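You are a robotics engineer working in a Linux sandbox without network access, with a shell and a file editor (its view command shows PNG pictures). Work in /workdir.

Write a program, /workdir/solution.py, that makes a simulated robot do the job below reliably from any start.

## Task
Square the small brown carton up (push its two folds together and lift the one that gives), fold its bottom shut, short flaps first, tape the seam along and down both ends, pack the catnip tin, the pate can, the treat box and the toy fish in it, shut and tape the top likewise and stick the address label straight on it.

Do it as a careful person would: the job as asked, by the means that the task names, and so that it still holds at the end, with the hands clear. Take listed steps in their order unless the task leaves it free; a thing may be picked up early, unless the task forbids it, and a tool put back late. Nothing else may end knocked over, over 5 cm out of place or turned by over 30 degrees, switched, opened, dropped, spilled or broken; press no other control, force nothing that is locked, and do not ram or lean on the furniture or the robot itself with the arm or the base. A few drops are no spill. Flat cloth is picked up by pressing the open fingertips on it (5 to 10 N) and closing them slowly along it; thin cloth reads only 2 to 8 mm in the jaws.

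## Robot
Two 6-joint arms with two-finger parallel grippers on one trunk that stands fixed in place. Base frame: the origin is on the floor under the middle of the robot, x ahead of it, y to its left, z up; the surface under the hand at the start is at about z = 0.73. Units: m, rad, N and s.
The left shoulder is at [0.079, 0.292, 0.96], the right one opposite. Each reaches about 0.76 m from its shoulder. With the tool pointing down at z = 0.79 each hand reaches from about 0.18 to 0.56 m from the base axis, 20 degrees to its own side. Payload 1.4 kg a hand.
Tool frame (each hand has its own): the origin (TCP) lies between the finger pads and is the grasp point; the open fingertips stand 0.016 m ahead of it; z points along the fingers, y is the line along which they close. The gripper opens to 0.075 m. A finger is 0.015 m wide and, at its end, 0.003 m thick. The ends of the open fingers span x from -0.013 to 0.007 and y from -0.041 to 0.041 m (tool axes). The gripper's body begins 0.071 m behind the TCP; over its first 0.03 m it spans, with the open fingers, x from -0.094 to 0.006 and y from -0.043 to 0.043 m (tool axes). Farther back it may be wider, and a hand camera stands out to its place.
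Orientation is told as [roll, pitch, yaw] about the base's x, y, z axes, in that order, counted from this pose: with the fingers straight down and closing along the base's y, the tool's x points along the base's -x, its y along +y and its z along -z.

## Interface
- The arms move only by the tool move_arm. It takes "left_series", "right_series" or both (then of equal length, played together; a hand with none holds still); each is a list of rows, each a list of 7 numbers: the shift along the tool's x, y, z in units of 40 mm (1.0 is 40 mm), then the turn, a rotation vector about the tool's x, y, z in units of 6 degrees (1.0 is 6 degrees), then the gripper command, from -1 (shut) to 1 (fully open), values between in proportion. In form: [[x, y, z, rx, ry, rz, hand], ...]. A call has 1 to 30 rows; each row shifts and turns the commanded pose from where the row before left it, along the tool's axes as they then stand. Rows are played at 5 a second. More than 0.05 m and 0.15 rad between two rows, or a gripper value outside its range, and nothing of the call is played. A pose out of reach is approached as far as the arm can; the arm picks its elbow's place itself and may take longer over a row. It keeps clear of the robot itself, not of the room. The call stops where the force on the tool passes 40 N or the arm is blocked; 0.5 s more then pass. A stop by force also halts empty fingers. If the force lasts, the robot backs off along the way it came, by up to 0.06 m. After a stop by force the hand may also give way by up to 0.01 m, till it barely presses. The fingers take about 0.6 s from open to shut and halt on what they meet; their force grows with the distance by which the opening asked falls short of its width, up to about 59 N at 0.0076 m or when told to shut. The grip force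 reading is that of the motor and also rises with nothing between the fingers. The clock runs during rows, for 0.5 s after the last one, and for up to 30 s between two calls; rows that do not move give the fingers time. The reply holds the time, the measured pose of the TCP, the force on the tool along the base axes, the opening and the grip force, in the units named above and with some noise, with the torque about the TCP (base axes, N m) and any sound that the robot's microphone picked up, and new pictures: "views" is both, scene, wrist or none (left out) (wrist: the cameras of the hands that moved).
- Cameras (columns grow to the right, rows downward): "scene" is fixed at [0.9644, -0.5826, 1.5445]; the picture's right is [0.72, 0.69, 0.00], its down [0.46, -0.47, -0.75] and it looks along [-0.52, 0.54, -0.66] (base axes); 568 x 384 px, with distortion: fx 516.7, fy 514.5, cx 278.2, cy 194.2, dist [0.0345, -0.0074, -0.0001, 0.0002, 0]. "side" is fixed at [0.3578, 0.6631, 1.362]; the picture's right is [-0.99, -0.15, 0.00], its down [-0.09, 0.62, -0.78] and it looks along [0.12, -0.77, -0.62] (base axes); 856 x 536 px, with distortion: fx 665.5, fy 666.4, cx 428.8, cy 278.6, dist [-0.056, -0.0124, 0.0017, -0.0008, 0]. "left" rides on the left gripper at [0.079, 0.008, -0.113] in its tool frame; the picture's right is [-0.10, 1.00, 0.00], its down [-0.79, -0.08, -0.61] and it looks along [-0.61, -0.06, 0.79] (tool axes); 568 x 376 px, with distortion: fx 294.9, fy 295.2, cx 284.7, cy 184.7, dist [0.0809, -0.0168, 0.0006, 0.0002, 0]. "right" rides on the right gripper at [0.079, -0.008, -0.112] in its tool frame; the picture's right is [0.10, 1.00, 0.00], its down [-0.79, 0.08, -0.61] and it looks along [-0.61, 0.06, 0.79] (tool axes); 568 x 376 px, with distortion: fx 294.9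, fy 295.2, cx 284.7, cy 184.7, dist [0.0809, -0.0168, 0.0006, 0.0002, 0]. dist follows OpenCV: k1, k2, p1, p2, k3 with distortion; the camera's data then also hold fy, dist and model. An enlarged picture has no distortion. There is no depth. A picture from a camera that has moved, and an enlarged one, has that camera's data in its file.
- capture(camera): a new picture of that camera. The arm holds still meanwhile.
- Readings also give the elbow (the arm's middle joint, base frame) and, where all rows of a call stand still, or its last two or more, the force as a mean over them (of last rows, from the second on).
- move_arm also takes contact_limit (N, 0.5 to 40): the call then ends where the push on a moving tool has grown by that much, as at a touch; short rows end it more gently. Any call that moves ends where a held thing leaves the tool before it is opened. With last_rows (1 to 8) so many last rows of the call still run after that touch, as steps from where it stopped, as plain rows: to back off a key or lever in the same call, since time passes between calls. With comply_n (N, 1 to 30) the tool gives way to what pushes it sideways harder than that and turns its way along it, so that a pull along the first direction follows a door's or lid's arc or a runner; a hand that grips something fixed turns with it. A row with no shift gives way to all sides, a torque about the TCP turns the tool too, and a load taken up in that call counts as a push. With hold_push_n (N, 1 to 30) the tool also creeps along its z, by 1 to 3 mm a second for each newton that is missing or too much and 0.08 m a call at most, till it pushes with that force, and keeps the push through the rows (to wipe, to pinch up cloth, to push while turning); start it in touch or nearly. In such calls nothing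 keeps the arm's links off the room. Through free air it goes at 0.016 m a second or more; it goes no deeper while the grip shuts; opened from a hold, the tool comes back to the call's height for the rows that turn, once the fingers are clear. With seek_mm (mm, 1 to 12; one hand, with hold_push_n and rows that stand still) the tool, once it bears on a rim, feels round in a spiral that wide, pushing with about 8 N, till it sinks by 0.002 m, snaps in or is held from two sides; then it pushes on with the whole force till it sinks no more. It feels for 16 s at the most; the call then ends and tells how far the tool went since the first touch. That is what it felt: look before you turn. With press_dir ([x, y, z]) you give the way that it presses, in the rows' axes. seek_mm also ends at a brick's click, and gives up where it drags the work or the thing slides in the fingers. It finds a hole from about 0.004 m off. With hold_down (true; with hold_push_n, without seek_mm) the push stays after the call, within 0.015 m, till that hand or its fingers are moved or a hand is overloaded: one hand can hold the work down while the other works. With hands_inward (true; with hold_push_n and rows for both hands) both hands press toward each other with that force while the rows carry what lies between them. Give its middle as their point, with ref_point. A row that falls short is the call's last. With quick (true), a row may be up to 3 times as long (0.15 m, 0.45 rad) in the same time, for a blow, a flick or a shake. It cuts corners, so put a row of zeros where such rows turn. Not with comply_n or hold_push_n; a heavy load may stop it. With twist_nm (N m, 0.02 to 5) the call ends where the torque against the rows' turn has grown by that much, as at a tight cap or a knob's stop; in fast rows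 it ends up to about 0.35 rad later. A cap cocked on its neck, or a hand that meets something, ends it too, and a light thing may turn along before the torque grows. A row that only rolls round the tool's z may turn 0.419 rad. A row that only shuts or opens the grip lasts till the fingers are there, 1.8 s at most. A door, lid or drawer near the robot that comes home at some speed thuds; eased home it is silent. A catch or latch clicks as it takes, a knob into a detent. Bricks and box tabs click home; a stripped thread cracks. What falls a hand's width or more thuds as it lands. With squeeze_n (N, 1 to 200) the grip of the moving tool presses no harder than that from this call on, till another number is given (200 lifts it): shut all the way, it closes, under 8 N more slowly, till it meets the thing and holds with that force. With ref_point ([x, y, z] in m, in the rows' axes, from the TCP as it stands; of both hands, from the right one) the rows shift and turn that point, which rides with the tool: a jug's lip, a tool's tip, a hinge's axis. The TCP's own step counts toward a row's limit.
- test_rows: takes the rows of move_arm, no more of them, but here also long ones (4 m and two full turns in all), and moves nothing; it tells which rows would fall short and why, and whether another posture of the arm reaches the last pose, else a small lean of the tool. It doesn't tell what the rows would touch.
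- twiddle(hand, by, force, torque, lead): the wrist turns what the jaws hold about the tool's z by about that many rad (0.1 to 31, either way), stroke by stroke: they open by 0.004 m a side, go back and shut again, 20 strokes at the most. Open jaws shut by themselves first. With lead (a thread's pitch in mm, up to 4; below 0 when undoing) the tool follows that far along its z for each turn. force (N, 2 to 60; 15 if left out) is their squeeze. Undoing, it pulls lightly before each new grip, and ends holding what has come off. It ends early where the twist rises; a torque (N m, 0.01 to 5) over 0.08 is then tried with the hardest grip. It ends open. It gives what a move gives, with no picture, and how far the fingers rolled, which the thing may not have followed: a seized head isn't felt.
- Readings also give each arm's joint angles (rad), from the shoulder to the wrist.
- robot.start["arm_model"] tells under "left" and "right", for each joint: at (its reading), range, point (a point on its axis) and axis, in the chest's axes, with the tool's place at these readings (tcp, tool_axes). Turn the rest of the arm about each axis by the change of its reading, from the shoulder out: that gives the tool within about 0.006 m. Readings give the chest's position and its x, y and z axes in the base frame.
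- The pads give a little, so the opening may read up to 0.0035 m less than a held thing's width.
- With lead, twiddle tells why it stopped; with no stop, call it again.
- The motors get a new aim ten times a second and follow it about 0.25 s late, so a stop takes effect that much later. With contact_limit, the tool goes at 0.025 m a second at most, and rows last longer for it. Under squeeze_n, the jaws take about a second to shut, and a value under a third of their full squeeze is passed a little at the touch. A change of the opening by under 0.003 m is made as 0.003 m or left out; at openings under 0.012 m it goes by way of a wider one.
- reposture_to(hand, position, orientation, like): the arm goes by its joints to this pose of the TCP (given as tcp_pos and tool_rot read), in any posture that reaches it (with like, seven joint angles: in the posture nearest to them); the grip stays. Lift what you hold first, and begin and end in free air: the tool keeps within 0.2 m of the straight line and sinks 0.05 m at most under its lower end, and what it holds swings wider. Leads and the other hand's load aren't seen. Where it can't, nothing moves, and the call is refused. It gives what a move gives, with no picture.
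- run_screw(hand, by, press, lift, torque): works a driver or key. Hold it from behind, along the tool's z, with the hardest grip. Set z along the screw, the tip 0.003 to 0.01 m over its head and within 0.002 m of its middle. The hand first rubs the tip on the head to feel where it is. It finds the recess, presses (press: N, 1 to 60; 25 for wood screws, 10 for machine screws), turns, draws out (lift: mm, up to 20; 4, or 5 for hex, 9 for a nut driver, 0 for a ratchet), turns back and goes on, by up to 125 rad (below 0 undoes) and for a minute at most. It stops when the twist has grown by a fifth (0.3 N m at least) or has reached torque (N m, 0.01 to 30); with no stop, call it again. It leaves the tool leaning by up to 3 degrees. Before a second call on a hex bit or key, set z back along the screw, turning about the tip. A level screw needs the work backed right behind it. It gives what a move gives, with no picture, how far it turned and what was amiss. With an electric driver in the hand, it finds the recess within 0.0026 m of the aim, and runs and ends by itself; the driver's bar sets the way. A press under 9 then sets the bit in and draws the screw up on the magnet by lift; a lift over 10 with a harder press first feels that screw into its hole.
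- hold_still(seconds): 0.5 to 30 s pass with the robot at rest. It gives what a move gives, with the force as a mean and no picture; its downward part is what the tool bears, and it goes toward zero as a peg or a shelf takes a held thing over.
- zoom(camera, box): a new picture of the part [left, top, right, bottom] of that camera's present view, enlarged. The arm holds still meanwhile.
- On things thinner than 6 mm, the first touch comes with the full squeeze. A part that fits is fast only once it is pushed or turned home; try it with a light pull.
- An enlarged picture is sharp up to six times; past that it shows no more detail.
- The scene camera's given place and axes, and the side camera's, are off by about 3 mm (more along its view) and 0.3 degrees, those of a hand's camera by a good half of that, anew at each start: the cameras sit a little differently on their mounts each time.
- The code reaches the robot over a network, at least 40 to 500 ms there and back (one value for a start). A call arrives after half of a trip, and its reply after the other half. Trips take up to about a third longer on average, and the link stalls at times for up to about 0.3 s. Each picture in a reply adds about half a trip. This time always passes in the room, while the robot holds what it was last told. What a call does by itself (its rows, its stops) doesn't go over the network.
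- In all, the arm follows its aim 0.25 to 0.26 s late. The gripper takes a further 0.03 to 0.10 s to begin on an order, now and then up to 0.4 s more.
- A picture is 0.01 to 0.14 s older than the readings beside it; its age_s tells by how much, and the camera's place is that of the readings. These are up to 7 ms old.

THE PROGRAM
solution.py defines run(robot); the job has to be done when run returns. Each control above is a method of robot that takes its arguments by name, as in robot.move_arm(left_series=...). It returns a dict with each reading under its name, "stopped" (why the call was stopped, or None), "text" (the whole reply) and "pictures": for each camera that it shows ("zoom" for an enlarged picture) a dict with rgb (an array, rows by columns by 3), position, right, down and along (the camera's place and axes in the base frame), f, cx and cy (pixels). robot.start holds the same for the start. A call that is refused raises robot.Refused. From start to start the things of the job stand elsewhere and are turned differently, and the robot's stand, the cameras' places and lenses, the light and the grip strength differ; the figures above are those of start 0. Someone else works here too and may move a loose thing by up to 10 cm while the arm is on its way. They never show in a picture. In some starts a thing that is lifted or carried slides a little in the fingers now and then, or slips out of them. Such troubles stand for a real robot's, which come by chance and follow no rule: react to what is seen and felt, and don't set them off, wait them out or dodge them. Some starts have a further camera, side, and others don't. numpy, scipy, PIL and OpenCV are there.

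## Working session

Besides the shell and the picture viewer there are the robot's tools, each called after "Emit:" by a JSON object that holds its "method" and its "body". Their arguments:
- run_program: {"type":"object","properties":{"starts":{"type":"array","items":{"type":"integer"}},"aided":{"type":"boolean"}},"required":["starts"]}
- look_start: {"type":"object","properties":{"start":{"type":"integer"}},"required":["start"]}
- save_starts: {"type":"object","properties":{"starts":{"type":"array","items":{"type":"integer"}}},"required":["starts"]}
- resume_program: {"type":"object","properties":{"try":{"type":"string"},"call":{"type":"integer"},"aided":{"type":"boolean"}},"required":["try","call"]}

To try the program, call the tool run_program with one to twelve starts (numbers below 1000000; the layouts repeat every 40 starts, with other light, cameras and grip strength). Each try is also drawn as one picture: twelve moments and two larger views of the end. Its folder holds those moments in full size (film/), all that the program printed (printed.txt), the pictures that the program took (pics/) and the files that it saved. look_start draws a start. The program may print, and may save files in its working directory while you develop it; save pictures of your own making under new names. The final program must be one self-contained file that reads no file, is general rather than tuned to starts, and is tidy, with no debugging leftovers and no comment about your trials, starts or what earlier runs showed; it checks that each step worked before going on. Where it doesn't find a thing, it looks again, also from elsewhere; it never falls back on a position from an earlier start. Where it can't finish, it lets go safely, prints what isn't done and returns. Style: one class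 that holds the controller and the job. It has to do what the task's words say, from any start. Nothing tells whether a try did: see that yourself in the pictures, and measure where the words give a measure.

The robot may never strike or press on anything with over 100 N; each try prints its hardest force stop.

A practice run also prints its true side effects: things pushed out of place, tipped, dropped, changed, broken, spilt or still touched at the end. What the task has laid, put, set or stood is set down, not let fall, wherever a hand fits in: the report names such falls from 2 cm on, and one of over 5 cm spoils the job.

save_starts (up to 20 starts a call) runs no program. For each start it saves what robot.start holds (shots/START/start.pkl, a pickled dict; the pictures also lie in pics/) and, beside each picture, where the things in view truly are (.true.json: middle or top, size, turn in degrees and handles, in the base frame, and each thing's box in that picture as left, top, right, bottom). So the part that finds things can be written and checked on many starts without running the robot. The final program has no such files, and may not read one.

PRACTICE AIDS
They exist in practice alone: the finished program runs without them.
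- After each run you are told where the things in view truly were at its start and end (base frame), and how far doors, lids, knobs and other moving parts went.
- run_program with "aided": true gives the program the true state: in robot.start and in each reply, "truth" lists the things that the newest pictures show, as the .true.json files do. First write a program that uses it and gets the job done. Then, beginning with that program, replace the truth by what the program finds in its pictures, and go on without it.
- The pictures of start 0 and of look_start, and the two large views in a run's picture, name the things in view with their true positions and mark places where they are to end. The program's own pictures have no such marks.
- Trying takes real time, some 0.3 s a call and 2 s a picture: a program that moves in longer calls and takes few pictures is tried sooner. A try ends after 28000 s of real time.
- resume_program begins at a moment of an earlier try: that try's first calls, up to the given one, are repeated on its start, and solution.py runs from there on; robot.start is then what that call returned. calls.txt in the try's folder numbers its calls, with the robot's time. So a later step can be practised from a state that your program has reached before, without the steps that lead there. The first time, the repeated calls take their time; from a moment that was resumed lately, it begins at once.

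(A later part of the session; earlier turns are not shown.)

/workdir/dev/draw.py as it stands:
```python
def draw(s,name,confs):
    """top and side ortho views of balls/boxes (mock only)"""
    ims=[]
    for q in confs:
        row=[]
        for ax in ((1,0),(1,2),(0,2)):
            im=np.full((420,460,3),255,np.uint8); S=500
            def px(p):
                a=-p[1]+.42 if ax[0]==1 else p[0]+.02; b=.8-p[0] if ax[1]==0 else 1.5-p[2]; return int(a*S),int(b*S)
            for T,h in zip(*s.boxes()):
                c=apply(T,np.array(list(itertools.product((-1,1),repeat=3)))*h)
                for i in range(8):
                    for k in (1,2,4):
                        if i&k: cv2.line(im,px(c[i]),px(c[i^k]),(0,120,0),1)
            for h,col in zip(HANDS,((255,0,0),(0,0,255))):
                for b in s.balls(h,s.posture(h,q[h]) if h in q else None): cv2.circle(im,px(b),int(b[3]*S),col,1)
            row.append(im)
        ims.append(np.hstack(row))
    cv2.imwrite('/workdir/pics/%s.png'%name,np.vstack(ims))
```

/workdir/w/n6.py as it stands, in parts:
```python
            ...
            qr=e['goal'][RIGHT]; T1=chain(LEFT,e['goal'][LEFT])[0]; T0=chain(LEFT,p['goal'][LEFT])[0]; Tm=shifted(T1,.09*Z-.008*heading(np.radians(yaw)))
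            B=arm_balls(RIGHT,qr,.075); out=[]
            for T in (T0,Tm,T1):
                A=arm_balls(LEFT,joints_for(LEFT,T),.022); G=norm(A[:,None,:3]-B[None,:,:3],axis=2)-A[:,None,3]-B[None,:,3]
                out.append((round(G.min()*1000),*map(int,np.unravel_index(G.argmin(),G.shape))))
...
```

```bash
cd /workdir; grep -n "_BALLS\|LINK_" -A0 src/00_head.py | cut -c1-200; sed -n '/^FINGER_BALLS/,/^HAND_BALLS/p' src/00_head.py; sed -i 's/arm_balls(RIGHT,qr,.075)/arm_balls(RIGHT,qr,hand_balls(RIGHT,.075))/; s/joints_for(LEFT,T),.022)/joints_for(LEFT,T),hand_balls(LEFT,.022))/; s/for T in (T0,Tm,T1)/for T in (blend(T0,Tm,.5),Tm,blend(Tm,T1,.5),T1)/' w/n6.py; ./r w/n6.py
```

```text
40:LINK_RADIUS, LINK_BERTH = 0.042, 0.03
41:FINGER_BALLS = 0.001 * np.array([
--
44:BODY_BALLS = 0.001 * np.array([
--
48:HAND_BALLS, LINK_BALLS = 2 * len(FINGER_BALLS) + len(BODY_BALLS), 10
--
96:GUN_BALLS = 0.001 * np.array([(-45, 0, 0, 17), (-15, 0, 0, 17), (110, 7, 0, 34), (150, 7, 0, 34), (110, 47, 0, 34),
--
109:HELD_BALLS = {GUN: GUN_BALLS, LABEL: np.array([(x, y, -0.01 - x / 3, 0.02) for x in (0, 0.04) for y in (-0.02, 0.02)])}
FINGER_BALLS = 0.001 * np.array([
    (-1, 1, 12, 4), (-3, 1, 1, 7), (-2, 4, -18, 8), (-13, 4, -20, 8), (-5, 9, -42, 11), (-26, 8, -47, 11),
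    (-7, 19, -66, 14), (-45, 19, -67, 13), (-82, 18, -69, 11)])
BODY_BALLS = 0.001 * np.array([
    (-3, 43, -79, 13), (-3, -43, -79, 13), (-85, 43, -79, 13), (-85, -43, -79, 13), (-8, 0, -83, 15),
    (-80, 0, -92, 19), (-44, 35, -81, 13), (-44, -35, -81, 13),
    (-44, 0, -105, 33), (-44, 0, -138, 32), (-44, 0, -170, 33), (25, 5, -118, 9), (58, 7, -123, 9), (92, 9, -130, 18)])
HAND_BALLS, LINK_BALLS = 2 * len(FINGER_BALLS) + len(BODY_BALLS), 10
91 32 10
[(74, 1, 37), (34, 0, 36), (57, 0, 36), (85, 18, 16)] 32  0.87 [0.06, 0, 1.22, 0. 078_start98 MEET
[(84, 1, 37), (34, 1, 37), (36, 1, 37), (60, 1, 37)] 38  0.54 [0.04, 0, 1.22, 0. 077_start101 MEET
[(74, 1, 37), (35, 0, 36), (57, 0, 36), (85, 18, 16)] 32  0.87 [0.06, 0, 1.22, 0. 078_start98 MEET
[(83, 0, 35), (39, 0, 35), (56, 0, 35), (73, 18, 16)] 25  0.83 [0.06, 0, 1.1, 0.9 073_start91 
[(90, 0, 35), (44, 0, 35), (49, 0, 35), (73, 0, 35)] 26  0.83 [0.06, 0, 1.1, 0.9 078_start98 
[(92, 0, 36), (44, 0, 36), (55, 0, 36), (76, 0, 35)] 31  0.83 [0.06, 0, 1.1, 0.9 071_start146 
[(88, 0, 36), (45, 0, 35), (56, 0, 35), (80, 18, 16)] 26  0.83 [0.06, 0, 1.1, 0.9 075_start98 
[(91, 0, 35), (45, 0, 35), (57, 0, 35), (65, 18, 16)] 25  0.83 [0.06, 0, 1.1, 0.9 073_start74 
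[(92, 0, 35), (45, 0, 35), (55, 0, 35), (72, 18, 16)] 22  0.83 [0.06, 0, 1.1, 0.9 073_start91 
[(95, 0, 37), (45, 1, 37), (43, 1, 37), (62, 1, 37)] 33  0.71 [0.06, 0, 1.22, 0. 078_start101 
[(90, 0, 37), (46, 0, 37), (63, 1, 37), (88, 0, 36)] 33  1 [0.06, 0, 1.22, 0.95] 075_start78 MEET
[(92, 0, 35), (47, 0, 35), (57, 0, 35), (71, 18, 16)] 24  0.83 [0.06, 0, 1.1, 0.9 071_start159 
[(93, 0, 35), (47, 0, 35), (53, 0, 35), (76, 0, 35)] 24  0.83 [0.06, 0, 1.1, 0.9 075_start98 
[(88, 0, 36), (48, 0, 36), (71, 0, 36), (88, 18, 16)] 33  1 [0.06, 0, 1.22, 0.95] 071_start97 
[(94, 0, 35), (48, 0, 35), (53, 0, 35), (76, 0, 35)] 23  0.83 [0.06, 0, 1.1, 0.9 077_start98 
[(95, 0, 37), (48, 1, 37), (52, 1, 37), (74, 1, 37)] 32  0.79 [0.06, 0, 1.22, 0. 071_start84 
[(99, 0, 36), (53, 0, 36), (61, 0, 35), (81, 0, 35)] 25  0.83 [0.06, 0, 1.1, 0.9 073_start70 
[(102, 0, 36), (58, 0, 36), (63, 0, 35), (84, 0, 35)] 25  0.83 [0.06, 0, 1.1, 0.9 071_start87 
[(103, 0, 36), (60, 0, 35), (68, 0, 35), (83, 18, 16)] 24  0.83 [0.06, 0, 1.1, 0.9 071_start108 
[(109, 0, 36), (61, 0, 36), (66, 0, 36), (83, 0, 35)] 24  0.83 [0.06, 0, 1.1, 0.9 075_start76 
[(113, 0, 36), (65, 0, 36), (67, 0, 35), (81, 0, 35)] 24  0.83 [0.06, 0, 1.1, 0.9 078_start93 
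[(119, 0, 37), (73, 0, 37), (84, 0, 37), (104, 0, 36)] 31  0.33 [0.06, 0, 1.22, 0. 071_start191 
```

```bash
cd /workdir && ls && wc -l src/* && cat src/50_control*
```

```text
build.py
dev
ed.py
f_.py
geo.py
grid.py
kin.py
last.sh
lg.py
lib.py
mock.py
mockall.sh
mont.py
nt.sh
pics
r
runs
shots
show.sh
sm.sh
solution.py
src
start0
tab.py
w
   130 src/00_head.py
   309 src/10_geometry.py
    67 src/15_bodies.py
   102 src/20_pictures.py
   243 src/25_matching.py
   171 src/50_control.py
   123 src/55_planning.py
    71 src/60_looking.py
   195 src/65_seeing.py
   251 src/70_goods.py
   600 src/75_carton.py
   201 src/80_tape.py
   109 src/85_label.py
    77 src/90_job.py
  2649 total


class Packer:
    """The controller of both arms and the job that they do."""

    def __init__(self, robot):
        self.robot = robot
        self.reply = robot.start
        self.command = {h: read_pose(self.reply, h) for h in HANDS}
        self.goal = {h: joints_for(h, self.command[h]) for h in HANDS}
        self.opening = {h: FULL_OPENING for h in HANDS}
        self.drift = {h: np.zeros(6) for h in HANDS}  # the way each joint last moved, -1 to 1
        self.trim = {h: np.zeros(6) for h in HANDS}
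        self.push = {}  # by hand: a force to exert, and its place in the tool's frame
        self.carried = {}  # by hand: a thing's name, and the tool's pose in that thing's frame
        self.errors = {h: np.zeros(16) for h in HANDS}
        self.mount = {h: inverse(self.command[h]) @ stated_pose(self.reply["pictures"][h]) for h in HANDS}
        self.tint, self.lens, self.pictures = dict.fromkeys(HANDS), {}, []
        self.things, self.mislaid, self.vain_searches = {}, [], 0
        self.solids = {"table": [(pose((0.7, 0, MAT - 0.02)), vec(0.55, 1, 0.02))],
                       "stand": [(pose(middle), vec(*half)) for middle, half in STAND]}
        self.front, self.side = 0.15, 0.6  # the mat's near and left edges
        self.shear, self.flaps = FLAT, np.zeros((2, 4))
        self.carton_seen = self.taped = self.label_laid = self.label_pressed = False
        self.gun_home = self.gun_rest = self.label_hold = None

    # ------------------------------------------------------------ where the hands are

    def effort(self, hand, q):
        """Joint torques for what the hand carries and pushes."""
        forces = [self.push[hand]] if hand in self.push else []
        if hand in self.carried:
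            name, grasp = self.carried[hand]
            forces.append((WEIGHT[name] * Z, apply(inverse(grasp), GUN_BALANCE * (name == GUN))))
        return sum((force @ jacobian(hand, q, point)[:3] for force, point in forces), np.zeros(6))

    def joints(self, hand):
        q = joints_for(hand, read_pose(self.reply, hand))
        return q - BACKLASH * self.drift[hand] - FLEX * self.effort(hand, q)

    def here(self, hand):
        """Where the tool truly is."""
        return true_pose(hand, self.joints(hand), self.errors[hand])

    def aim(self, hand):
        """Where the tool was last sent."""
        return true_pose(hand, self.goal[hand], self.errors[hand])

    def solve(self, hand, T):
        return true_joints(hand, T, self.errors[hand])

    # ------------------------------------------------------------ moving

    def order(self, hand, q):
        """The pose to command so that the joints come to rest at q."""
        q = np.clip(q + max(JOINT_LOW[2] - q[2], 0) * vec(0, -0.5, 1, -0.5, 0, 0), JOINT_LOW, JOINT_HIGH)
        step = q - self.goal[hand]
        drift = np.clip(self.drift[hand] + step / 0.004, -1, 1)
        self.trim[hand] = self.trim[hand] * np.exp(-abs(step) / 0.3 - abs(drift - self.drift[hand]))
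        self.goal[hand], self.drift[hand] = q, drift
        weight, effort = own_weight(hand, q), self.effort(hand, q)
        friction = FRICTION + FRICTION_PER_NM * abs(weight) + BACKLASH
        lead = SAG * weight + effort * (1 / STIFFNESS + FLEX) + 0.9 * friction * drift + self.trim[hand]
        return chain(hand, np.clip(q + lead, JOINT_LOW, JOINT_HIGH))[0]

    def send(self, tracks, again=3, **options):
        """Play joint tracks of equal length, one entry a row.

        A call also ends at a mere jolt, or when something slides between the jaws. The rest is then played,
        unless a hand is off its way or has lost what it held, and the reason of the stop is returned.
        """
        require(min(joint_margin(q) for track in tracks.values() for q in track) > -0.3, "a pose is out of reach")
        self.carton_seen = False
        rows, entry_of_row = {h: [] for h in tracks}, []
        for index, entries in enumerate(zip(*tracks.values())):
            orders = {h: self.order(h, q) for h, q in zip(tracks, entries)}
            parts = 1 + int(max(max(np.divide(apart(self.command[h], T), (0.048, 0.145))) for h, T in orders.items()))
            entry_of_row += [index] * parts
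            for hand, T in orders.items():
                begin = self.command[hand]
                for part in range(1, parts + 1):
                    reached = blend(begin, T, part / parts)
                    step = inverse(self.command[hand]) @ reached
                    grip = -1 if hand in self.carried else np.clip(2 * self.opening[hand] / FULL_OPENING - 1, -1, 1)
                    rows[hand].append(np.r_[step[:3, 3] / 0.04, rotvec(step[:3, :3]) / np.radians(6), grip].tolist())
                    self.command[hand] = reached
        for first in range(0, len(entry_of_row), 30):
            self.reply = self.robot.move_arm(**{h + "_series": r[first:first + 30] for h, r in rows.items()}, **options)
            stop = self.reply["stopped"] or "".join(re.findall("out of reach.*", self.reply["text"]))
            if not stop:
                continue
            tracks = {h: tracks.get(h, [self.goal[h]] * (entry_of_row[-1] + 1)) for h in HANDS}
            self.take_up(anchored="now the measured one" in stop)
            row = re.search(r"row (\d+)", stop)
            index = entry_of_row[min(first + int(row[1]), len(entry_of_row)) - 1] if row else -1
            astray = max(apart(self.here(h), true_pose(h, tracks[h][index], self.errors[h]))[0] for h in HANDS)
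            require(again and (astray < 0.03 or "left the tool" in stop), f"a move did not finish: {stop}")
            for hand in list(self.carried):
                self.reply = self.robot.hold_still(seconds=1)
                self.check_hold(hand)
            rest = {h: [*track[index:], track[-1]] for h, track in tracks.items()}
            return self.send(rest, again - 1, **options) or stop

    def take_up(self, anchored):
        """Go on from where a stopped call has left both hands."""
        for hand in HANDS:
            self.drift[hand], self.trim[hand] = np.zeros(6), np.zeros(6)
            self.command[hand], self.goal[hand] = read_pose(self.reply, hand), self.joints(hand)
            if not anchored:
                with contextlib.suppress(self.robot.Refused):
                    self.robot.reposture_to(hand=hand, position=self.reply[hand + "_tcp_pos"],
                                            orientation=self.reply[hand + "_tool_rot"])

    def move(self, speed=0.12, **paths):
        """Take each named hand in straight lines through a pose or a list of poses, in step."""
        paths = {h: [self.aim(h)] + (p if isinstance(p, list) else [p]) for h, p in paths.items()}
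        tracks = {h: [] for h in paths}
        for leg in range(len(next(iter(paths.values()))) - 1):
            length = max(max(np.multiply(apart(p[leg], p[leg + 1]), (1, 0.25))) for p in paths.values())
            count = max(1, int(np.ceil(length / (0.2 * speed) - 0.01)))
            for hand, p in paths.items():
                tracks[hand] += [self.solve(hand, blend(p[leg], p[leg + 1], (i + 1) / count)) for i in range(count)]
        return self.send(tracks)

    def turn_joints(self, **ends):
        count = 2 + int(max(np.max(abs(q - self.goal[h])) for h, q in ends.items()) / 0.1)
        self.send({h: np.linspace(self.goal[h], q, count + 1)[1:] for h, q in ends.items()})

    def stay(self, *hands, rows=1, **options):
        """Give the hands time, and their present push and opening."""
        self.send({h: [self.goal[h]] * rows for h in hands}, **options)

    def settle(self, *hands, point=TIP * Z, within=0.0015, tries=4):
        """Work off what friction has left between a point of each tool and its aim.

        Joints go on in their last direction where that will do, as turning one back is less exact.
        """
        scale = vec(1, 1, 1, 0.07, 0.07, 0.07)
        for _ in range(tries):
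            late = []
            for hand in hands:
                here, aim, q = self.here(hand), self.aim(hand), self.joints(hand)
                error = scale * np.r_[apply(aim, point) - apply(here, point), rotvec(aim[:3, :3] @ here[:3, :3].T)]
                if norm(error) < within:
                    continue
                way = np.where(self.drift[hand] < 0, -1.0, 1.0)
                J = scale[:, None] * jacobian(hand, q, point) * way
                steps = nnls(np.vstack([np.c_[J, -J], np.diag([0.03] * 6 + [0.12] * 6)]), np.r_[error, np.zeros(12)])[0]
                onward, back = np.minimum(steps[:6], 0.04), np.minimum(steps[6:], 0.04)
                turned = back > 0.0025
                self.trim[hand] = np.where(turned, q - self.goal[hand] - way * back, self.trim[hand] + way * onward)
                self.drift[hand] = np.where(turned, -way, np.where(onward > 0.001, way, self.drift[hand]))
                late.append(hand)
            if not late:
                return
            self.stay(*late)

    def grip(self, squeeze=200, **openings):
        """Set the jaws of each named hand and give them time."""
        self.opening.update(openings)
        self.stay(*openings, rows=2, squeeze_n=squeeze)

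    def jaws(self, hand):
        return self.reply[hand + "_opening"]

    def hears(self, sound):
        return sound in str(self.reply.get("heard"))

    def lag(self, hand):
        """From where the fingertips are to where they were sent."""
        return apply(self.aim(hand), TIP * Z) - apply(self.here(hand), TIP * Z)
```

```bash
cd /workdir && cat src/90_job* && cat build.py && cat mockall.sh && cat ed.py
```

```text
    # ------------------------------------------------------------ the job

    def back_off(self, park=True):
        """Take the hands off what they press or pinch, set down what they carry and park them."""
        def retreat(hand):
            here, boxes = self.here(hand), self.boxes(*self.things)
            ends = [shifted(here @ pose(-back * Z), 0.02 * Z) for back in (0.045, 0.02, 0)]
            if hand in pushes and pushes[hand][0][2] < -0.99 * norm(pushes[hand][0]):
                ends.insert(0, shifted(here, 0.065 * Z))
            return [here] * 3 + [*self.best(lambda least, T: self.ease(hand, [T], boxes), ends, enough=0)[1]]

        working = [h for h in HANDS if h in self.push or CARTON in self.solids
                   and ball_gaps(self.balls(h), stacked(self.solids[CARTON])).min() < 0.004]
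        pushes, self.push = self.push, {}
        if working:
            self.opening.update({h: max(self.opening[h], 0.03) for h in working})
            self.move(0.08, **{h: retreat(h) for h in working})
        self.park(*(h for h in HANDS if park and h not in self.carried))
        for hand, (name, _) in list(self.carried.items()):
            if name != LABEL:
                self.put_down(hand, self.things[name])
        self.park(*HANDS * park)
        while self.mislaid:
            self.find(*self.mislaid.pop())

    def achieve(self, done, act, tries=6, park=True):
        """Act until a check shows that a step is done. A RuntimeError or a refusal is worth another try."""
        complaint = "repeated tries had no effect"
        for _ in range(tries):
            if done():
                return
            for action in [act] + [lambda: self.back_off(park)] * 2:
                try:
                    action()
                except (RuntimeError, self.robot.Refused) as trouble:
                    complaint = str(trouble)
                    self.troubled(complaint)  #dev
        require(done(), complaint)

    def put_gun_back(self):
        self.lay_gun(self.gun_home)
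        self.park(LEFT)

    def steps(self):
        return (("finding the things", self.survey),
                ("clearing the mat", self.clear_mat),
                ("squaring the carton up", self.square_up),
                ("standing it on end", self.stand_up),
                ("folding the bottom's short flaps", self.fold_short_flaps),
                ("laying the tape gun ready", self.turn_gun),
                ("folding the bottom's long flaps", self.fold_long_flaps),
                ("taping the bottom", self.tape_end),
                ("turning the carton over", self.turn_over),
                ("packing the goods", self.pack),
                ("folding the top's short flaps", self.fold_short_flaps),
                ("folding the top's long flaps", self.fold_long_flaps),
                ("taping the top", self.tape_end),
                ("putting the tape gun back", self.put_gun_back),
                ("sticking the label on", self.stick_label))

    def do_job(self):
        """Take the steps in their order. If one cannot be done, let go, tidy up and say what is left."""
        for index, (_, step) in enumerate(self.steps()):
            try:
                step()
            except Exception as trouble:
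                for tidy in [self.back_off] + [self.put_gun_back] * (self.gun_rest is not None):
                        tidy()
                print(f"Stopped: {trouble}. Not done: {', '.join(name for name, _ in self.steps()[index:])}.")
                return
        print("The carton is packed, taped and labelled.")


def run(robot):
    Packer(robot).do_job()
"""build.py [experiment.py [checkpoint.pkl]]: no argument builds the final program."""
import sys,glob,base64,zlib,pickle
src=''.join(open(f).read() for f in sorted(glob.glob('/workdir/src/*.py')))
if len(sys.argv)==1:
    src=''.join(l for l in src.splitlines(True) if not l.rstrip().endswith('#dev'))
else:
    st=''
    if len(sys.argv)>2:
        b=open(sys.argv[2],'rb').read(); st=base64.b64encode(zlib.compress(b)).decode(); print('resume at call',pickle.loads(b)['calls'])
    src+=open('/workdir/dev/devlib.py').read()+open('/workdir/dev/draw.py').read()+open(sys.argv[1]).read()+'\nSTATE=%r\n'%st
open('/workdir/solution.py','w').write(src); compile(src,'solution.py','exec')
#!/bin/sh
# mockall.sh layouts...: problems of the kinematic smoke test
echo "$@" | tr ' ' '\n' | OMP_NUM_THREADS=1 OPENBLAS_NUM_THREADS=1 xargs -P2 -I{} sh -c 'timeout 250 python3 -u mock.py {} > /tmp/mock_{}.txt 2>&1'
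for n in "$@"; do awk -v n=$n '/^[a-z_]+$/{s=$0} /TROUBLE|RANGE|near|room -/{ $1=""; if(!seen[$0]++ && c[s]++<2) print n, s, $0} /^mock ok/{ok=1} END{if(!ok) print n, s, "unfinished"}' /tmp/mock_$n.txt; done | sed 's/np.float64//g; s/ require <.*//' | cut -c1-130
"""from ed import *: sub(file, old, new), cut(file, from_text, to_text, new)"""
import glob
def F(f): return f if '/' in f else glob.glob('/workdir/src/%s*.py'%f)[0]
def sub(f,a,b,all=False):
    f=F(f); s=open(f).read(); assert s.count(a)==1 or (all and a in s),(f,s.count(a),a); open(f,'w').write(s.replace(a,b))
def cut(f,a,b,new):
    f=F(f); s=open(f).read(); i=s.index(a); j=s.index(b,i+1) if b else len(s); open(f,'w').write(s[:i]+new+s[j:])
```

```bash
cd /workdir && cat src/70_goods* && cat src/80_tape*
```

```text
    # ------------------------------------------------------------ carrying things

    def remember(self, name, T):
        """Note where a thing is. What lies in the carton goes with it."""
        if name == CARTON and CARTON in self.things:
            for good in filter(self.is_packed, SIZE):
                self.remember(good, T @ inverse(self.things[CARTON]) @ self.things[good])
        self.things[name] = T
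        self.solids[name] = (carton_panels(T, self.shear, self.flaps) if name == CARTON
                             else [(T @ pose(middle), vec(*half)) for middle, half in PARTS[name]])

    @contextlib.contextmanager
    def as_if_holding(self, hand, name, grasp):
        real, self.carried = self.carried, {**self.carried, hand: (name, grasp)}
        try:
            yield
        finally:
            self.carried = real

    def check_hold(self, hand):
        name, grasp = self.carried[hand]
        if self.jaws(hand) < GRIPPED[name] / 2:
            T = self.here(hand) @ inverse(grasp)
            del self.carried[hand]
            self.remember(name, level(*T[:2, 3], self.things[name][2, 3], yaw_of(T)))
            self.mislaid.append((name, apply(T, GUN_BALANCE * (name == GUN))))
            raise RuntimeError(f"the {name} is not in the hand")

    def pick_up(self, hand, name, grasp):
        """Take a thing, after a last look at it from close by."""
        expected = self.things[name]
        self.park(OTHER[hand])
        self.reach(hand, shifted(expected @ grasp, HOVER * Z))
        self.see(name, hand)
        distance, angle = apart(expected, self.things[name])
        require(distance < 0.015 and angle < 0.25, f"the {name} is not where it was")
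        target = self.things[name] @ grasp
        self.reach(hand, shifted(target, 0.035 * Z), 0.003)
        self.move(0.03, **{hand: target})
        self.settle(hand, tries=2)
        self.grip(SOFT_SQUEEZE, **{hand: 0.0})
        if name == GUN:
            self.grip(**{hand: 0.0})
        self.carried[hand] = name, grasp
        del self.solids[name]
        jolt = self.move(0.06, **{hand: shifted(target, 0.03 * Z)})
        self.check_hold(hand)
        require(not jolt, f"the {name} has shifted in the hand")

    def put_down(self, hand, T):
        name, grasp = self.carried[hand]
        self.reach(hand, shifted(T @ grasp, 0.03 * Z))
        self.check_hold(hand)
        self.move(0.04, **{hand: shifted(T @ grasp, -0.002 * Z)})
        self.release(hand, T, 0.02)
        self.move(**{hand: shifted(T @ grasp, HOVER * Z)})

    def release(self, hand, T, play):
        name, _ = self.carried.pop(hand)
        self.remember(name, T)
        self.stay(hand)
        self.grip(**{hand: GRIPPED[name] + play})

    # ------------------------------------------------------------ the goods

    def packing_grasp(self, name, T):
        """How easily the right hand takes a thing at T in the way that packing needs, and that grasp."""
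        self.opening[RIGHT] = GRIPPED[name] + 0.022
        boxes = self.boxes(name)
        grasps = [grasp_on(name, yaw, STOWAGE[name][3]) for yaw in grasp_yaws(name)]
        ease, (grasp,) = self.best(lambda least, grasp: self.ease(RIGHT, hovering(T @ grasp), boxes, least=least),
                                   grasps, enough=0.7)
        return -1 if is_on_edge(T) else ease, grasp

    def is_aside(self, name):
        T = self.things[name]
        return T[1, 3] < min(-0.29, self.side - 0.73) and self.packing_grasp(name, T)[0] > 0.35

    def set_aside(self, name):
        """Take one of the goods to a free place on the right, or else nearer to the right arm."""
        T, boxes = self.things[name], self.boxes(name)
        if is_on_edge(T):
            return self.lay_flat(name)
        self.opening, around = dict.fromkeys(HANDS, GRIPPED[name] + 0.022), boxes
        if T[2, 3] > MAT + FEEDER_HEIGHT / 2:
            sunk = [(shifted(part, -0.025 * Z), half) for part, half in self.solids[FEEDER] + self.solids[LABEL]]
            around = self.boxes(name, FEEDER, LABEL, also=sunk)

        def rate(least, hand, askew, lean, tilt, yaw):
            quality = 1 - 0.4 * (hand == LEFT) - 0.4 * abs(askew) - 0.8 * abs(lean) - 0.15 * abs(tilt)
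            poses = hovering(T @ grasp_on(name, yaw + askew, tilt, lean))
            return quality * min(1, self.ease(hand, poses, around, least=0.45 * max(least, 0)) / 0.45)

        askews = (0,) if name in ROUND else (0, 0.35, -0.35)
        leans = (0, 0.2, -0.2) + (0.35, -0.35) * (name == FISH)
        tilts = 0, -0.2, 0.2, -0.4, -0.55, -0.7, -0.8, -0.88
        ease, (hand, askew, lean, tilt, yaw) = self.best(rate, (RIGHT, LEFT), askews, leans, tilts, grasp_yaws(name),
                                                         enough=0.88)
        self.note("pick", name, hand, round(ease, 2), [askew, lean, tilt, yaw])  #dev
        if ease < 0.1:
            return self.rake(name)
        grasp, aligned = grasp_on(name, yaw + askew, tilt, lean), grasp_on(name, yaw, tilt)
        edge = min(-0.31, self.side - 0.75)
        spots = sorted(itertools.product(np.arange(self.front + 0.05, 0.65, 0.03), np.arange(-0.7, 0.3, 0.03)),
                       key=lambda spot: np.hypot(spot[0] - 0.34, spot[1] + 0.45) + 2 * max(0, spot[1] - edge))
        others = self.boxes("table", name)

        def rate_place(least, spot, turn):
            place = level(*spot, MAT, yaw_of(T) + turn)
            room = min(ball_gaps(placed(place, outline(*SIZE[name][:2], 0.005)), others).min() / 0.04 - 0.4,
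                       1 if spot[1] < edge else 0.2)
            room = room if room <= least else min(room, self.ease(hand, hovering(place @ aligned), boxes, least=least))
            return room if room <= max(least, 0.3) else min(room, max(self.packing_grasp(name, place)[0], 0.3))

        room, (spot, turn) = self.best(rate_place, spots, (0, -0.5, 0.5, -1, 1, -1.5, 1.5), enough=0.55)
        self.note("pick", "spot", round(room, 2), vec(*spot), turn)  #dev
        require(room > 0, f"there is no free place for the {name}")
        self.pick_up(hand, name, grasp)
        self.carried[hand] = name, aligned
        self.put_down(hand, level(*spot, MAT, yaw_of(T) + turn))

    def lay_flat(self, name):
        """Grip one of the goods that has come to stand on edge, and lean it over till it sinks onto its face."""
        ((T, half),), boxes = self.solids[name], self.boxes(name)
        foot, thickness = np.r_[T[:2, 3], MAT], 2 * half[2]
        self.opening = dict.fromkeys(HANDS, thickness + 0.028)

        def plan(first, skew, side, flip):
            over = side * T[:3, 2]
            axis, edge = np.cross(Z, over), foot + half[2] * over
            grasp = tool(2 * T[:3, 3] - foot - 0.026 * Z, skew * axis - Z, flip * over)
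            way = [pose(edge, rot(angle * axis)) @ pose(-edge) @ grasp for angle in np.linspace(first, 0.9, 4)]
            return [way[0] @ pose(-0.055 * Z), *way, way[-1] @ pose(-0.045 * Z)]

        ease, (*picks, hand) = self.best(
            lambda least, *p: self.ease(p[-1], plan(*p[:-1]), boxes, least=least),
            (0, 0.25), (0, 0.4, -0.4, 0.9, -0.9), (1, -1), (1, -1), (RIGHT, LEFT), enough=0.5)
        self.note("pick", "lay flat", round(ease, 2), picks, hand)  #dev
        if ease <= 0:
            return self.rake(name)
        above, *way, clear = plan(*picks)
        self.park(OTHER[hand])
        self.reach(hand, above)
        self.move(0.04, **{hand: way[0]})
        self.grip(SOFT_SQUEEZE, **{hand: 0.0})
        self.snap("edge", foot, .3, ("scene",))  #dev
        self.move(0.05, **{hand: way})
        self.grip(**{hand: thickness + 0.015})
        self.snap("leant", foot, .3, ("scene",))  #dev
        self.move(0.03, **{hand: [clear, shifted(clear, 0.02 * Z)]})
        self.find(name, foot)

    def rake(self, name):
        """Draw a thing that cannot be gripped nearer, with the fingertips over its far edge."""
        T = self.solids[name][0][0]
        hand = LEFT if T[1, 3] > 0 else RIGHT
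        self.opening[hand] = 0.0
        outward = np.arctan2(T[1, 3] - 0.3 * SIGN[hand], T[0, 3] - 0.06)
        top = apply(T, -0.018 * (name == BOX) * np.sign(T[:3, 0] @ heading(outward)) * X) + (T[2, 3] - MAT - 0.008) * Z

        def plan(beyond, tilt, roll):
            on = level(*top, outward) @ tool(beyond * X, X * np.sin(tilt) - Z * np.cos(tilt), Y) @ level(0, 0, 0, roll)
            return [shifted(on, 0.03 * Z), on, shifted(on, -0.1 * heading(outward))]

        above, on, drawn = plan(*self.pick(hand, plan, (0.045, 0.035, 0.028, 0.02, 0.01, 0), (0.6, 0.8, 0.9, 1.0, 1.1),
                                           (0, 0.75, -0.75), but=(name,), enough=0.15))
        self.park(OTHER[hand])
        self.reach(hand, above)
        self.push[hand] = -3 * Z, TIP * Z
        self.move(0.04, **{hand: on})
        self.move(0.04, **{hand: drawn})
        self.push.clear()
        self.move(**{hand: shifted(drawn, HOVER * Z)})
        self.remember(name, shifted(self.things[name], -0.08 * heading(outward)))
        self.find(name, self.things[name][:3, 3])

    def clear_mat(self):
        for name in sorted(SIZE, key=lambda name: norm(self.things[name][:2, 3] - (0.06, -0.3))):
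            self.achieve(lambda: self.is_aside(name), lambda: self.set_aside(name), park=False)

    def way_out(self, T, slide):
        """Poses of the right hand that lead up out of the carton from T, each nudged to where it has most room."""
        boxes, scale = self.boxes("table"), vec(1, 1, 0, 8, 8, 8)

        def nudged(T, x):
            return pose(T[:3, 3] + (x * scale)[:3], rot((x * scale)[3:]) @ T[:3, :3])

        def misfit(x, T):
            q = self.posture(RIGHT, nudged(T, x))
            room = np.r_[ball_gaps(self.balls(RIGHT, q), boxes).min(0), joint_margins(q) / 8]
            return np.r_[np.maximum(1 - room / EASY_GAP, 0) ** 2, 20 * x]

        way = [T, shifted(T, 0.003 * Z - slide), shifted(T, 0.02 * Z - slide)]
        while way[-1][2, 3] < MAT + 0.235:
            T = shifted(way[-1], 0.02 * Z)
            way.append(nudged(T, least_squares(misfit, np.zeros(6), args=(T,), x_scale=0.005, max_nfev=12).x))
        self.note("pick", "way", [round(self.ease(RIGHT, [T], self.boxes(*SIZE)), 2) for T in way])  #dev
        return way

    def packing_ease(self, K, least):
        poses = [T for name in STOWAGE for T in hovering(K @ stowed(name)[1])]
        return self.ease(RIGHT, poses, self.boxes(CARTON, *SIZE), least=least)

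    def heap_at(self, name, place):
        """The height of whatever has fallen onto a thing's place in the carton."""
        footprint = placed(place, outline(*np.multiply(SIZE[name][:2], 0.65), 0.008))
        tops = [box_corners(self.solids[other])[..., 2].max() for other in SIZE
                if other != name and ball_gaps(footprint, stacked(self.solids[other])).min() < 0]
        return max(tops, default=place[2, 3]) - place[2, 3]

    def stow(self, name):
        """Set one of the goods down on its place in the carton."""
        self.bring_carton(self.packing_ease, *PACKING_PLACE)
        ease, grasp = self.packing_grasp(name, self.things[name])
        if ease < 0.1:
            return self.set_aside(name)
        self.pick_up(RIGHT, name, grasp)
        K = self.things[CARTON]
        self.see_carton()
        require(apart(K, self.things[CARTON])[0] < 0.02, "the carton is not where it was")
        place, target = (self.things[CARTON] @ T for T in stowed(name))
        place, target = (shifted(T, self.heap_at(name, place) * Z) for T in (place, target))
        way = self.way_out(target, STOWAGE[name][2] * K[:3, 0])
        self.reach(RIGHT, way[-1])
        self.check_hold(RIGHT)
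        for stretch in (way[:7:-1], way[7:3:-1], way[3::-1]):
            self.settle(RIGHT, within=0.0025, tries=2)
            self.move(0.06, right=stretch)
            self.err("stow", RIGHT)  #dev
            require(norm(self.lag(RIGHT)) < 0.014, "the hand does not get into the carton")
        self.snap("in", K[:3, 3] + .1 * Z, .45, ("scene",))  #dev
        self.release(RIGHT, place, 0.01)
        self.move(0.08, right=way[1:])

    def is_packed(self, name):
        return all(abs(apply(inverse(self.things[CARTON]), self.things[name][:3, 3])) < (LENGTH / 2, WIDTH / 2, 0.06))

    def spread_flaps(self):
        def spreading_ease(K, least):
            return 1.3 * min(self.straddling_plan(K, hand, pair, SPREADING, least / 1.3)[0] for hand in HANDS)

        pair = SHORT if self.flaps[0, SHORT::2].max() > -0.3 else LONG
        self.bring_carton(spreading_ease, *PACKING_PLACE)
        self.spread_pair(pair)

    def pack(self):
        """Bend the flaps outward, so that the hand fits in, and set the goods down inside."""
        self.achieve(lambda: self.see_carton() and self.flaps[0].max() < -0.3, self.spread_flaps)
        for name in STOWAGE:
            self.achieve(lambda: self.see_packed(name), lambda: self.stow(name))

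    # ------------------------------------------------------------ taping

    def take_gun(self, grasp):
        self.opening[LEFT] = 0.05
        self.pick_up(LEFT, GUN, grasp)

    def lay_gun(self, T):
        """See to it that the gun lies at T. If no one grip takes it there, it is gripped anew at its resting place."""
        def is_there():
            distance, angle = apart(self.things[GUN] @ pose(ROLL), T @ pose(ROLL))
            return distance < 0.015 and angle < 0.12

        def rate(least, place, grip):
            poses = [*hovering(self.things[GUN] @ gun_grasp(*grip)), *hovering(place @ gun_grasp(*grip))]
            return self.ease(LEFT, poses, self.boxes(GUN), least=least)

        def carry():
            self.opening[LEFT] = 0.05
            for place in (T, self.gun_rest):
                ease, (grip,) = self.best(lambda least, grip: rate(least, place, grip), GUN_GRIPS, enough=0.4)
                self.note("pick", "gun", round(ease, 2), grip)  #dev
                if ease >= 0:
                    self.take_gun(gun_grasp(*grip))
                    self.put_down(LEFT, place)
                    return self.see(GUN, LEFT)
            raise RuntimeError("the tape gun is out of reach")

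        self.achieve(is_there, carry, park=False)

    def turn_gun(self):
        """Lay the gun across the mat's left edge, where the hand can grip it either way round."""
        self.opening[LEFT] = 0.05

        def rest(ahead, yaw):
            return level(self.front + ahead, self.side - 0.065, MAT + GUN_HEIGHT, yaw) @ pose(-ROLL)

        def plan(*place):
            return [T for flipped in (False, True) for T in hovering(rest(*place) @ gun_grasp(flipped))]

        places = (0.08, 0.11, 0.14, 0.17), np.arange(-1.9, -0.6, 0.1)
        self.gun_rest = rest(*self.pick(LEFT, plan, *places, but=(GUN,), enough=0.7))
        self.lay_gun(self.gun_rest)

    def taping_plan(self, K, least=-np.inf):
        """How easily the carton at K is taped, and where the right hand holds it: first on the seam, then beside it."""
        seam, grasp, boxes = K @ SEAM, gun_grasp(True), self.boxes(CARTON, GUN, *SIZE)
        poses = [seam @ gun_at(run)[0] @ grasp for run in (-TAPE_RUN, -CORNER, HANDOVER, 0.03, CORNER, TAPE_RUN)]
        with self.as_if_holding(LEFT, GUN, grasp):
            ease = min(self.ease(LEFT, poses, boxes, least=least), 10 * (ARMS_MEET - yaw_of(K)))
            if ease <= least:
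                return ease, []
            arms = [self.balls(LEFT, self.posture(LEFT, T)) for T in poses]
        on_seam = FULL_OPENING, arms[:3], ((0.055, 0.04), (0,), (0.8, 0.96, 1.1, 1.22), (0.8, 0.95))
        beside_it = 0.04, arms[2:], ((0, 0.03, -0.03), (-0.06,), (1.3, 1.57, 1.05), (0.8, 0.95, 0.6))
        holds = []
        for opening, passing, choices in (on_seam, beside_it):
            self.opening[RIGHT] = opening
            rating, picks = self.best(
                lambda floor, *p: self.ease(RIGHT, hovering(seam @ press_pose(*p), 0.02), boxes, passing, floor),
                *choices, enough=0.8)
            ease, holds = min(ease, rating), holds + [picks]
        return ease, holds

    def taping_ease(self, K, least):
        return self.taping_plan(K, least)[0]

    def shut_long_flaps(self, seam, hold):
        """Press one long flap down with one fingertip, and roll the hand about that till the other is shut too."""
        pivot, (*_, bearing, tilt) = vec(0, -FULL_OPENING / 2, 0), hold
        x, y, _ = apply(level(*hold[:2], 0, bearing), pivot)
        radius, ajar = WIDTH / 2 + y + 0.004, min(1.0, *self.flaps[0, LONG::2])

        def at(angle, roll, up, swivel):
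            on_flap = press_pose(x, radius * np.sin(angle) - WIDTH / 2, bearing - swivel * roll, tilt)
            return seam @ shifted(on_flap, (radius * np.cos(angle) + up) * Z) @ level(0, 0, 0, roll) @ pose(-pivot)

        def plan(swivel):
            stages = (ajar, 1.05), ((ajar + SQUARE) / 2, 1.05), *((SQUARE, roll) for roll in (1.05, 0.6, 0.25, 0))
            return [at(ajar, 1.05, 0.04, swivel), *(at(*stage, 0.004, swivel) for stage in stages)]

        def press(force, share, *poses):
            self.push[RIGHT] = -force * Z, share * pivot + TIP * Z
            self.move(0.06, right=list(poses))
            self.err("shut", RIGHT); self.snap("shut", seam[:3, 3], .35, ("scene",)) if force in (5, 14) else 0  #dev

        self.opening[RIGHT] = FULL_OPENING
        above, *way = plan(*self.pick(RIGHT, plan, (0.4, 0.6, 0.8), but=(CARTON, *SIZE), enough=0.3))
        self.reach(RIGHT, above, 0.003)
        self.move(0.08, right=way[0])
        press(2, 1, way[1])
        press(5, 1, *way[2:4])
        press(8, 0.4, way[4])
        press(11, 0.1, way[5])
        press(14, 0, shifted(way[5], -0.004 * Z))
        for _ in range(3):
            if abs(self.here(RIGHT)[2, 1]) > 0.015:
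                press(14, 0, self.aim(RIGHT) @ level(0, 0, 0, -1.5 * self.here(RIGHT)[2, 1]))
        require(norm(self.lag(RIGHT)) < 0.018 and abs(self.here(RIGHT)[2, 1]) < 0.04, "the long flaps do not close")

    def raise_gun(self, T):
        """Bring the gun to T in the grip for taping. If it slides in the jaws on the way, it is gripped anew."""
        grasp = gun_grasp(True)
        for allowed in (0.0045, 0.0045, 0.007):
            if apart(self.things[GUN], self.gun_rest)[0] > 0.03:
                self.lay_gun(self.gun_rest)
            self.take_gun(grasp)
            self.reach(LEFT, T @ grasp)
            if self.gun_slide() < allowed:
                return grasp
            self.put_down(LEFT, self.gun_rest)
            self.see(GUN, LEFT)
        raise RuntimeError("the tape gun keeps sliding in the hand")

    def roller_place(self, seam):
        return apply(inverse(seam) @ self.here(LEFT) @ inverse(self.carried[LEFT][1]), ROLLER)

    def roll(self, seam, *runs):
        """Roll the gun over these stations, lightly round a corner. Gives the last where tape was heard to unwind."""
        grasp, ripped = self.carried[LEFT][1], []
        roller = apply(inverse(grasp), ROLLER)
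        for run in runs:
            (T, normal), place = gun_at(run), self.roller_place(seam)
            past = vec(min(run, run_at(place) + 0.02), run) - np.sign(run) * CORNER
            press = np.interp(past, ROUND_CORNER, ROLLER_PRESS).min()
            drive = np.interp(past[0], ROUND_CORNER, ROLLER_DRIVE)
            self.push[LEFT] = seam[:3, :3] @ (drive * np.cross(Y, normal) - press * normal), roller
            aside = apply(inverse(seam) @ self.aim(LEFT), roller)[1] - place[1] / 2
            proud = (place - apply(T, ROLLER)) @ normal * (press > 5)
            self.move(0.04, left=seam @ shifted(T, np.clip(aside * Y + proud * normal, -0.02, 0.02)) @ grasp)
            ripped += [run] * self.hears("rip")
            self.note("roll", round(run * 1000), (1000 * self.roller_place(seam)).round(), self.reply.get("heard")); ripped += [run] * MOCK  #dev
            require(abs(run) > 0.163 or not self.hears("snap"), "the tape has torn")
            require(-0.045 < run_at(self.roller_place(seam)) - run < 0.09, "the roller has left its way")
        self.check_hold(LEFT)
        require(ripped, "the tape does not stick")
        require(run_at(self.roller_place(seam)) > runs[-1] - 0.018, "the roller is stuck")
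        return ripped[-1]

    def tape_seam(self):
        """Hold the long flaps down and run the gun up the near end, along the seam and down the far end."""
        self.taped = False
        self.see_carton()
        if self.flaps[0, LONG::2].min() > 1.2:
            self.flaps[0, LONG::2], self.carton_seen = 1.3, False
            self.see_carton()
        if self.flaps[0, LONG::2].max() < 1.2:
            self.fold_long_flaps()
        self.bring_carton(self.taping_ease, *TAPING_PLACE)
        seam = self.carton_frame(X) @ SEAM
        grasp = self.raise_gun(seam @ shifted(gun_at(-CORNER)[0], vec(-0.035, 0.09, 0.07)))
        self.see_carton()
        require(apart(seam, self.things[CARTON] @ SEAM)[0] < 0.02, "the carton is not where it was")
        seam = self.things[CARTON] @ SEAM
        ease, (first, second) = self.taping_plan(self.things[CARTON])
        self.note("pick", "tape", round(ease, 2), first, second)  #dev

        def hold(picks, up=0.0):
            return shifted(seam @ press_pose(*picks), up * Z)

        def gun(run, off, up=0.0, tilt=None):
            T, normal = gun_at(run, tilt)
            return seam @ shifted(T, off * normal + up * Z) @ grasp

        self.shut_long_flaps(seam, first)
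        self.move(left=[gun(-TAPE_RUN, 0.02, 0.09), gun(-TAPE_RUN, 0.012)])
        self.settle(LEFT, point=apply(inverse(grasp), ROLLER), within=0.003, tries=3)
        self.push[LEFT] = 2.5 * seam[:3, 0], apply(inverse(grasp), ROLLER)
        self.move(0.02, left=gun(-TAPE_RUN, 0))
        near, far = ROUND_CORNER - CORNER, ROUND_CORNER + CORNER
        self.roll(seam, -TAPE_RUN, -0.168, -0.158, *near[:2])
        shoved = max(0, self.roller_place(seam)[0] + CORNER - 0.001)
        seam = seam @ pose(shoved * X)
        self.roll(seam, *near[2:], -0.064, HANDOVER)

        del self.push[RIGHT]
        self.opening[RIGHT] = 0.04
        self.move(0.08, right=[hold(first, 0.03), hold(second, 0.03)])
        self.push[RIGHT] = -16 * Z, TIP * Z
        self.move(0.04, right=hold(second))
        self.flaps[0, LONG::2], self.flaps[0, SHORT::2] = SQUARE, CREASED
        self.remember(CARTON, self.things[CARTON])
        self.roll(seam, -0.03, -0.005, 0.02, 0.04, 0.06, 0.075, far[0])
        laid_to = self.roll(seam, *far[1:], 0.168, TAPE_RUN)

        self.push[LEFT] = -2 * seam[:3, 0], apply(inverse(grasp), ROLLER)
        for tilt in (0.67, 0.59, 0.51, 0.43, 0.35):
            self.move(0.04, left=gun(TAPE_RUN, 0, tilt=tilt))
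            if self.hears("snap"):
                break
        self.note("cut", tilt, self.reply.get("heard"))  #dev
        del self.push[LEFT]
        self.move(0.06, left=[gun(TAPE_RUN, 0.02, 0, tilt), gun(TAPE_RUN, 0.02, 0.09, tilt)])
        self.push.clear()
        self.move(right=hold(second, 0.03))
        self.taped = laid_to >= far[-1]
        self.note("laid to", laid_to, self.taped)  #dev

    def tape_end(self):
        self.taped = False
        self.achieve(lambda: self.taped and self.see_tape(), self.tape_seam, tries=8)
```

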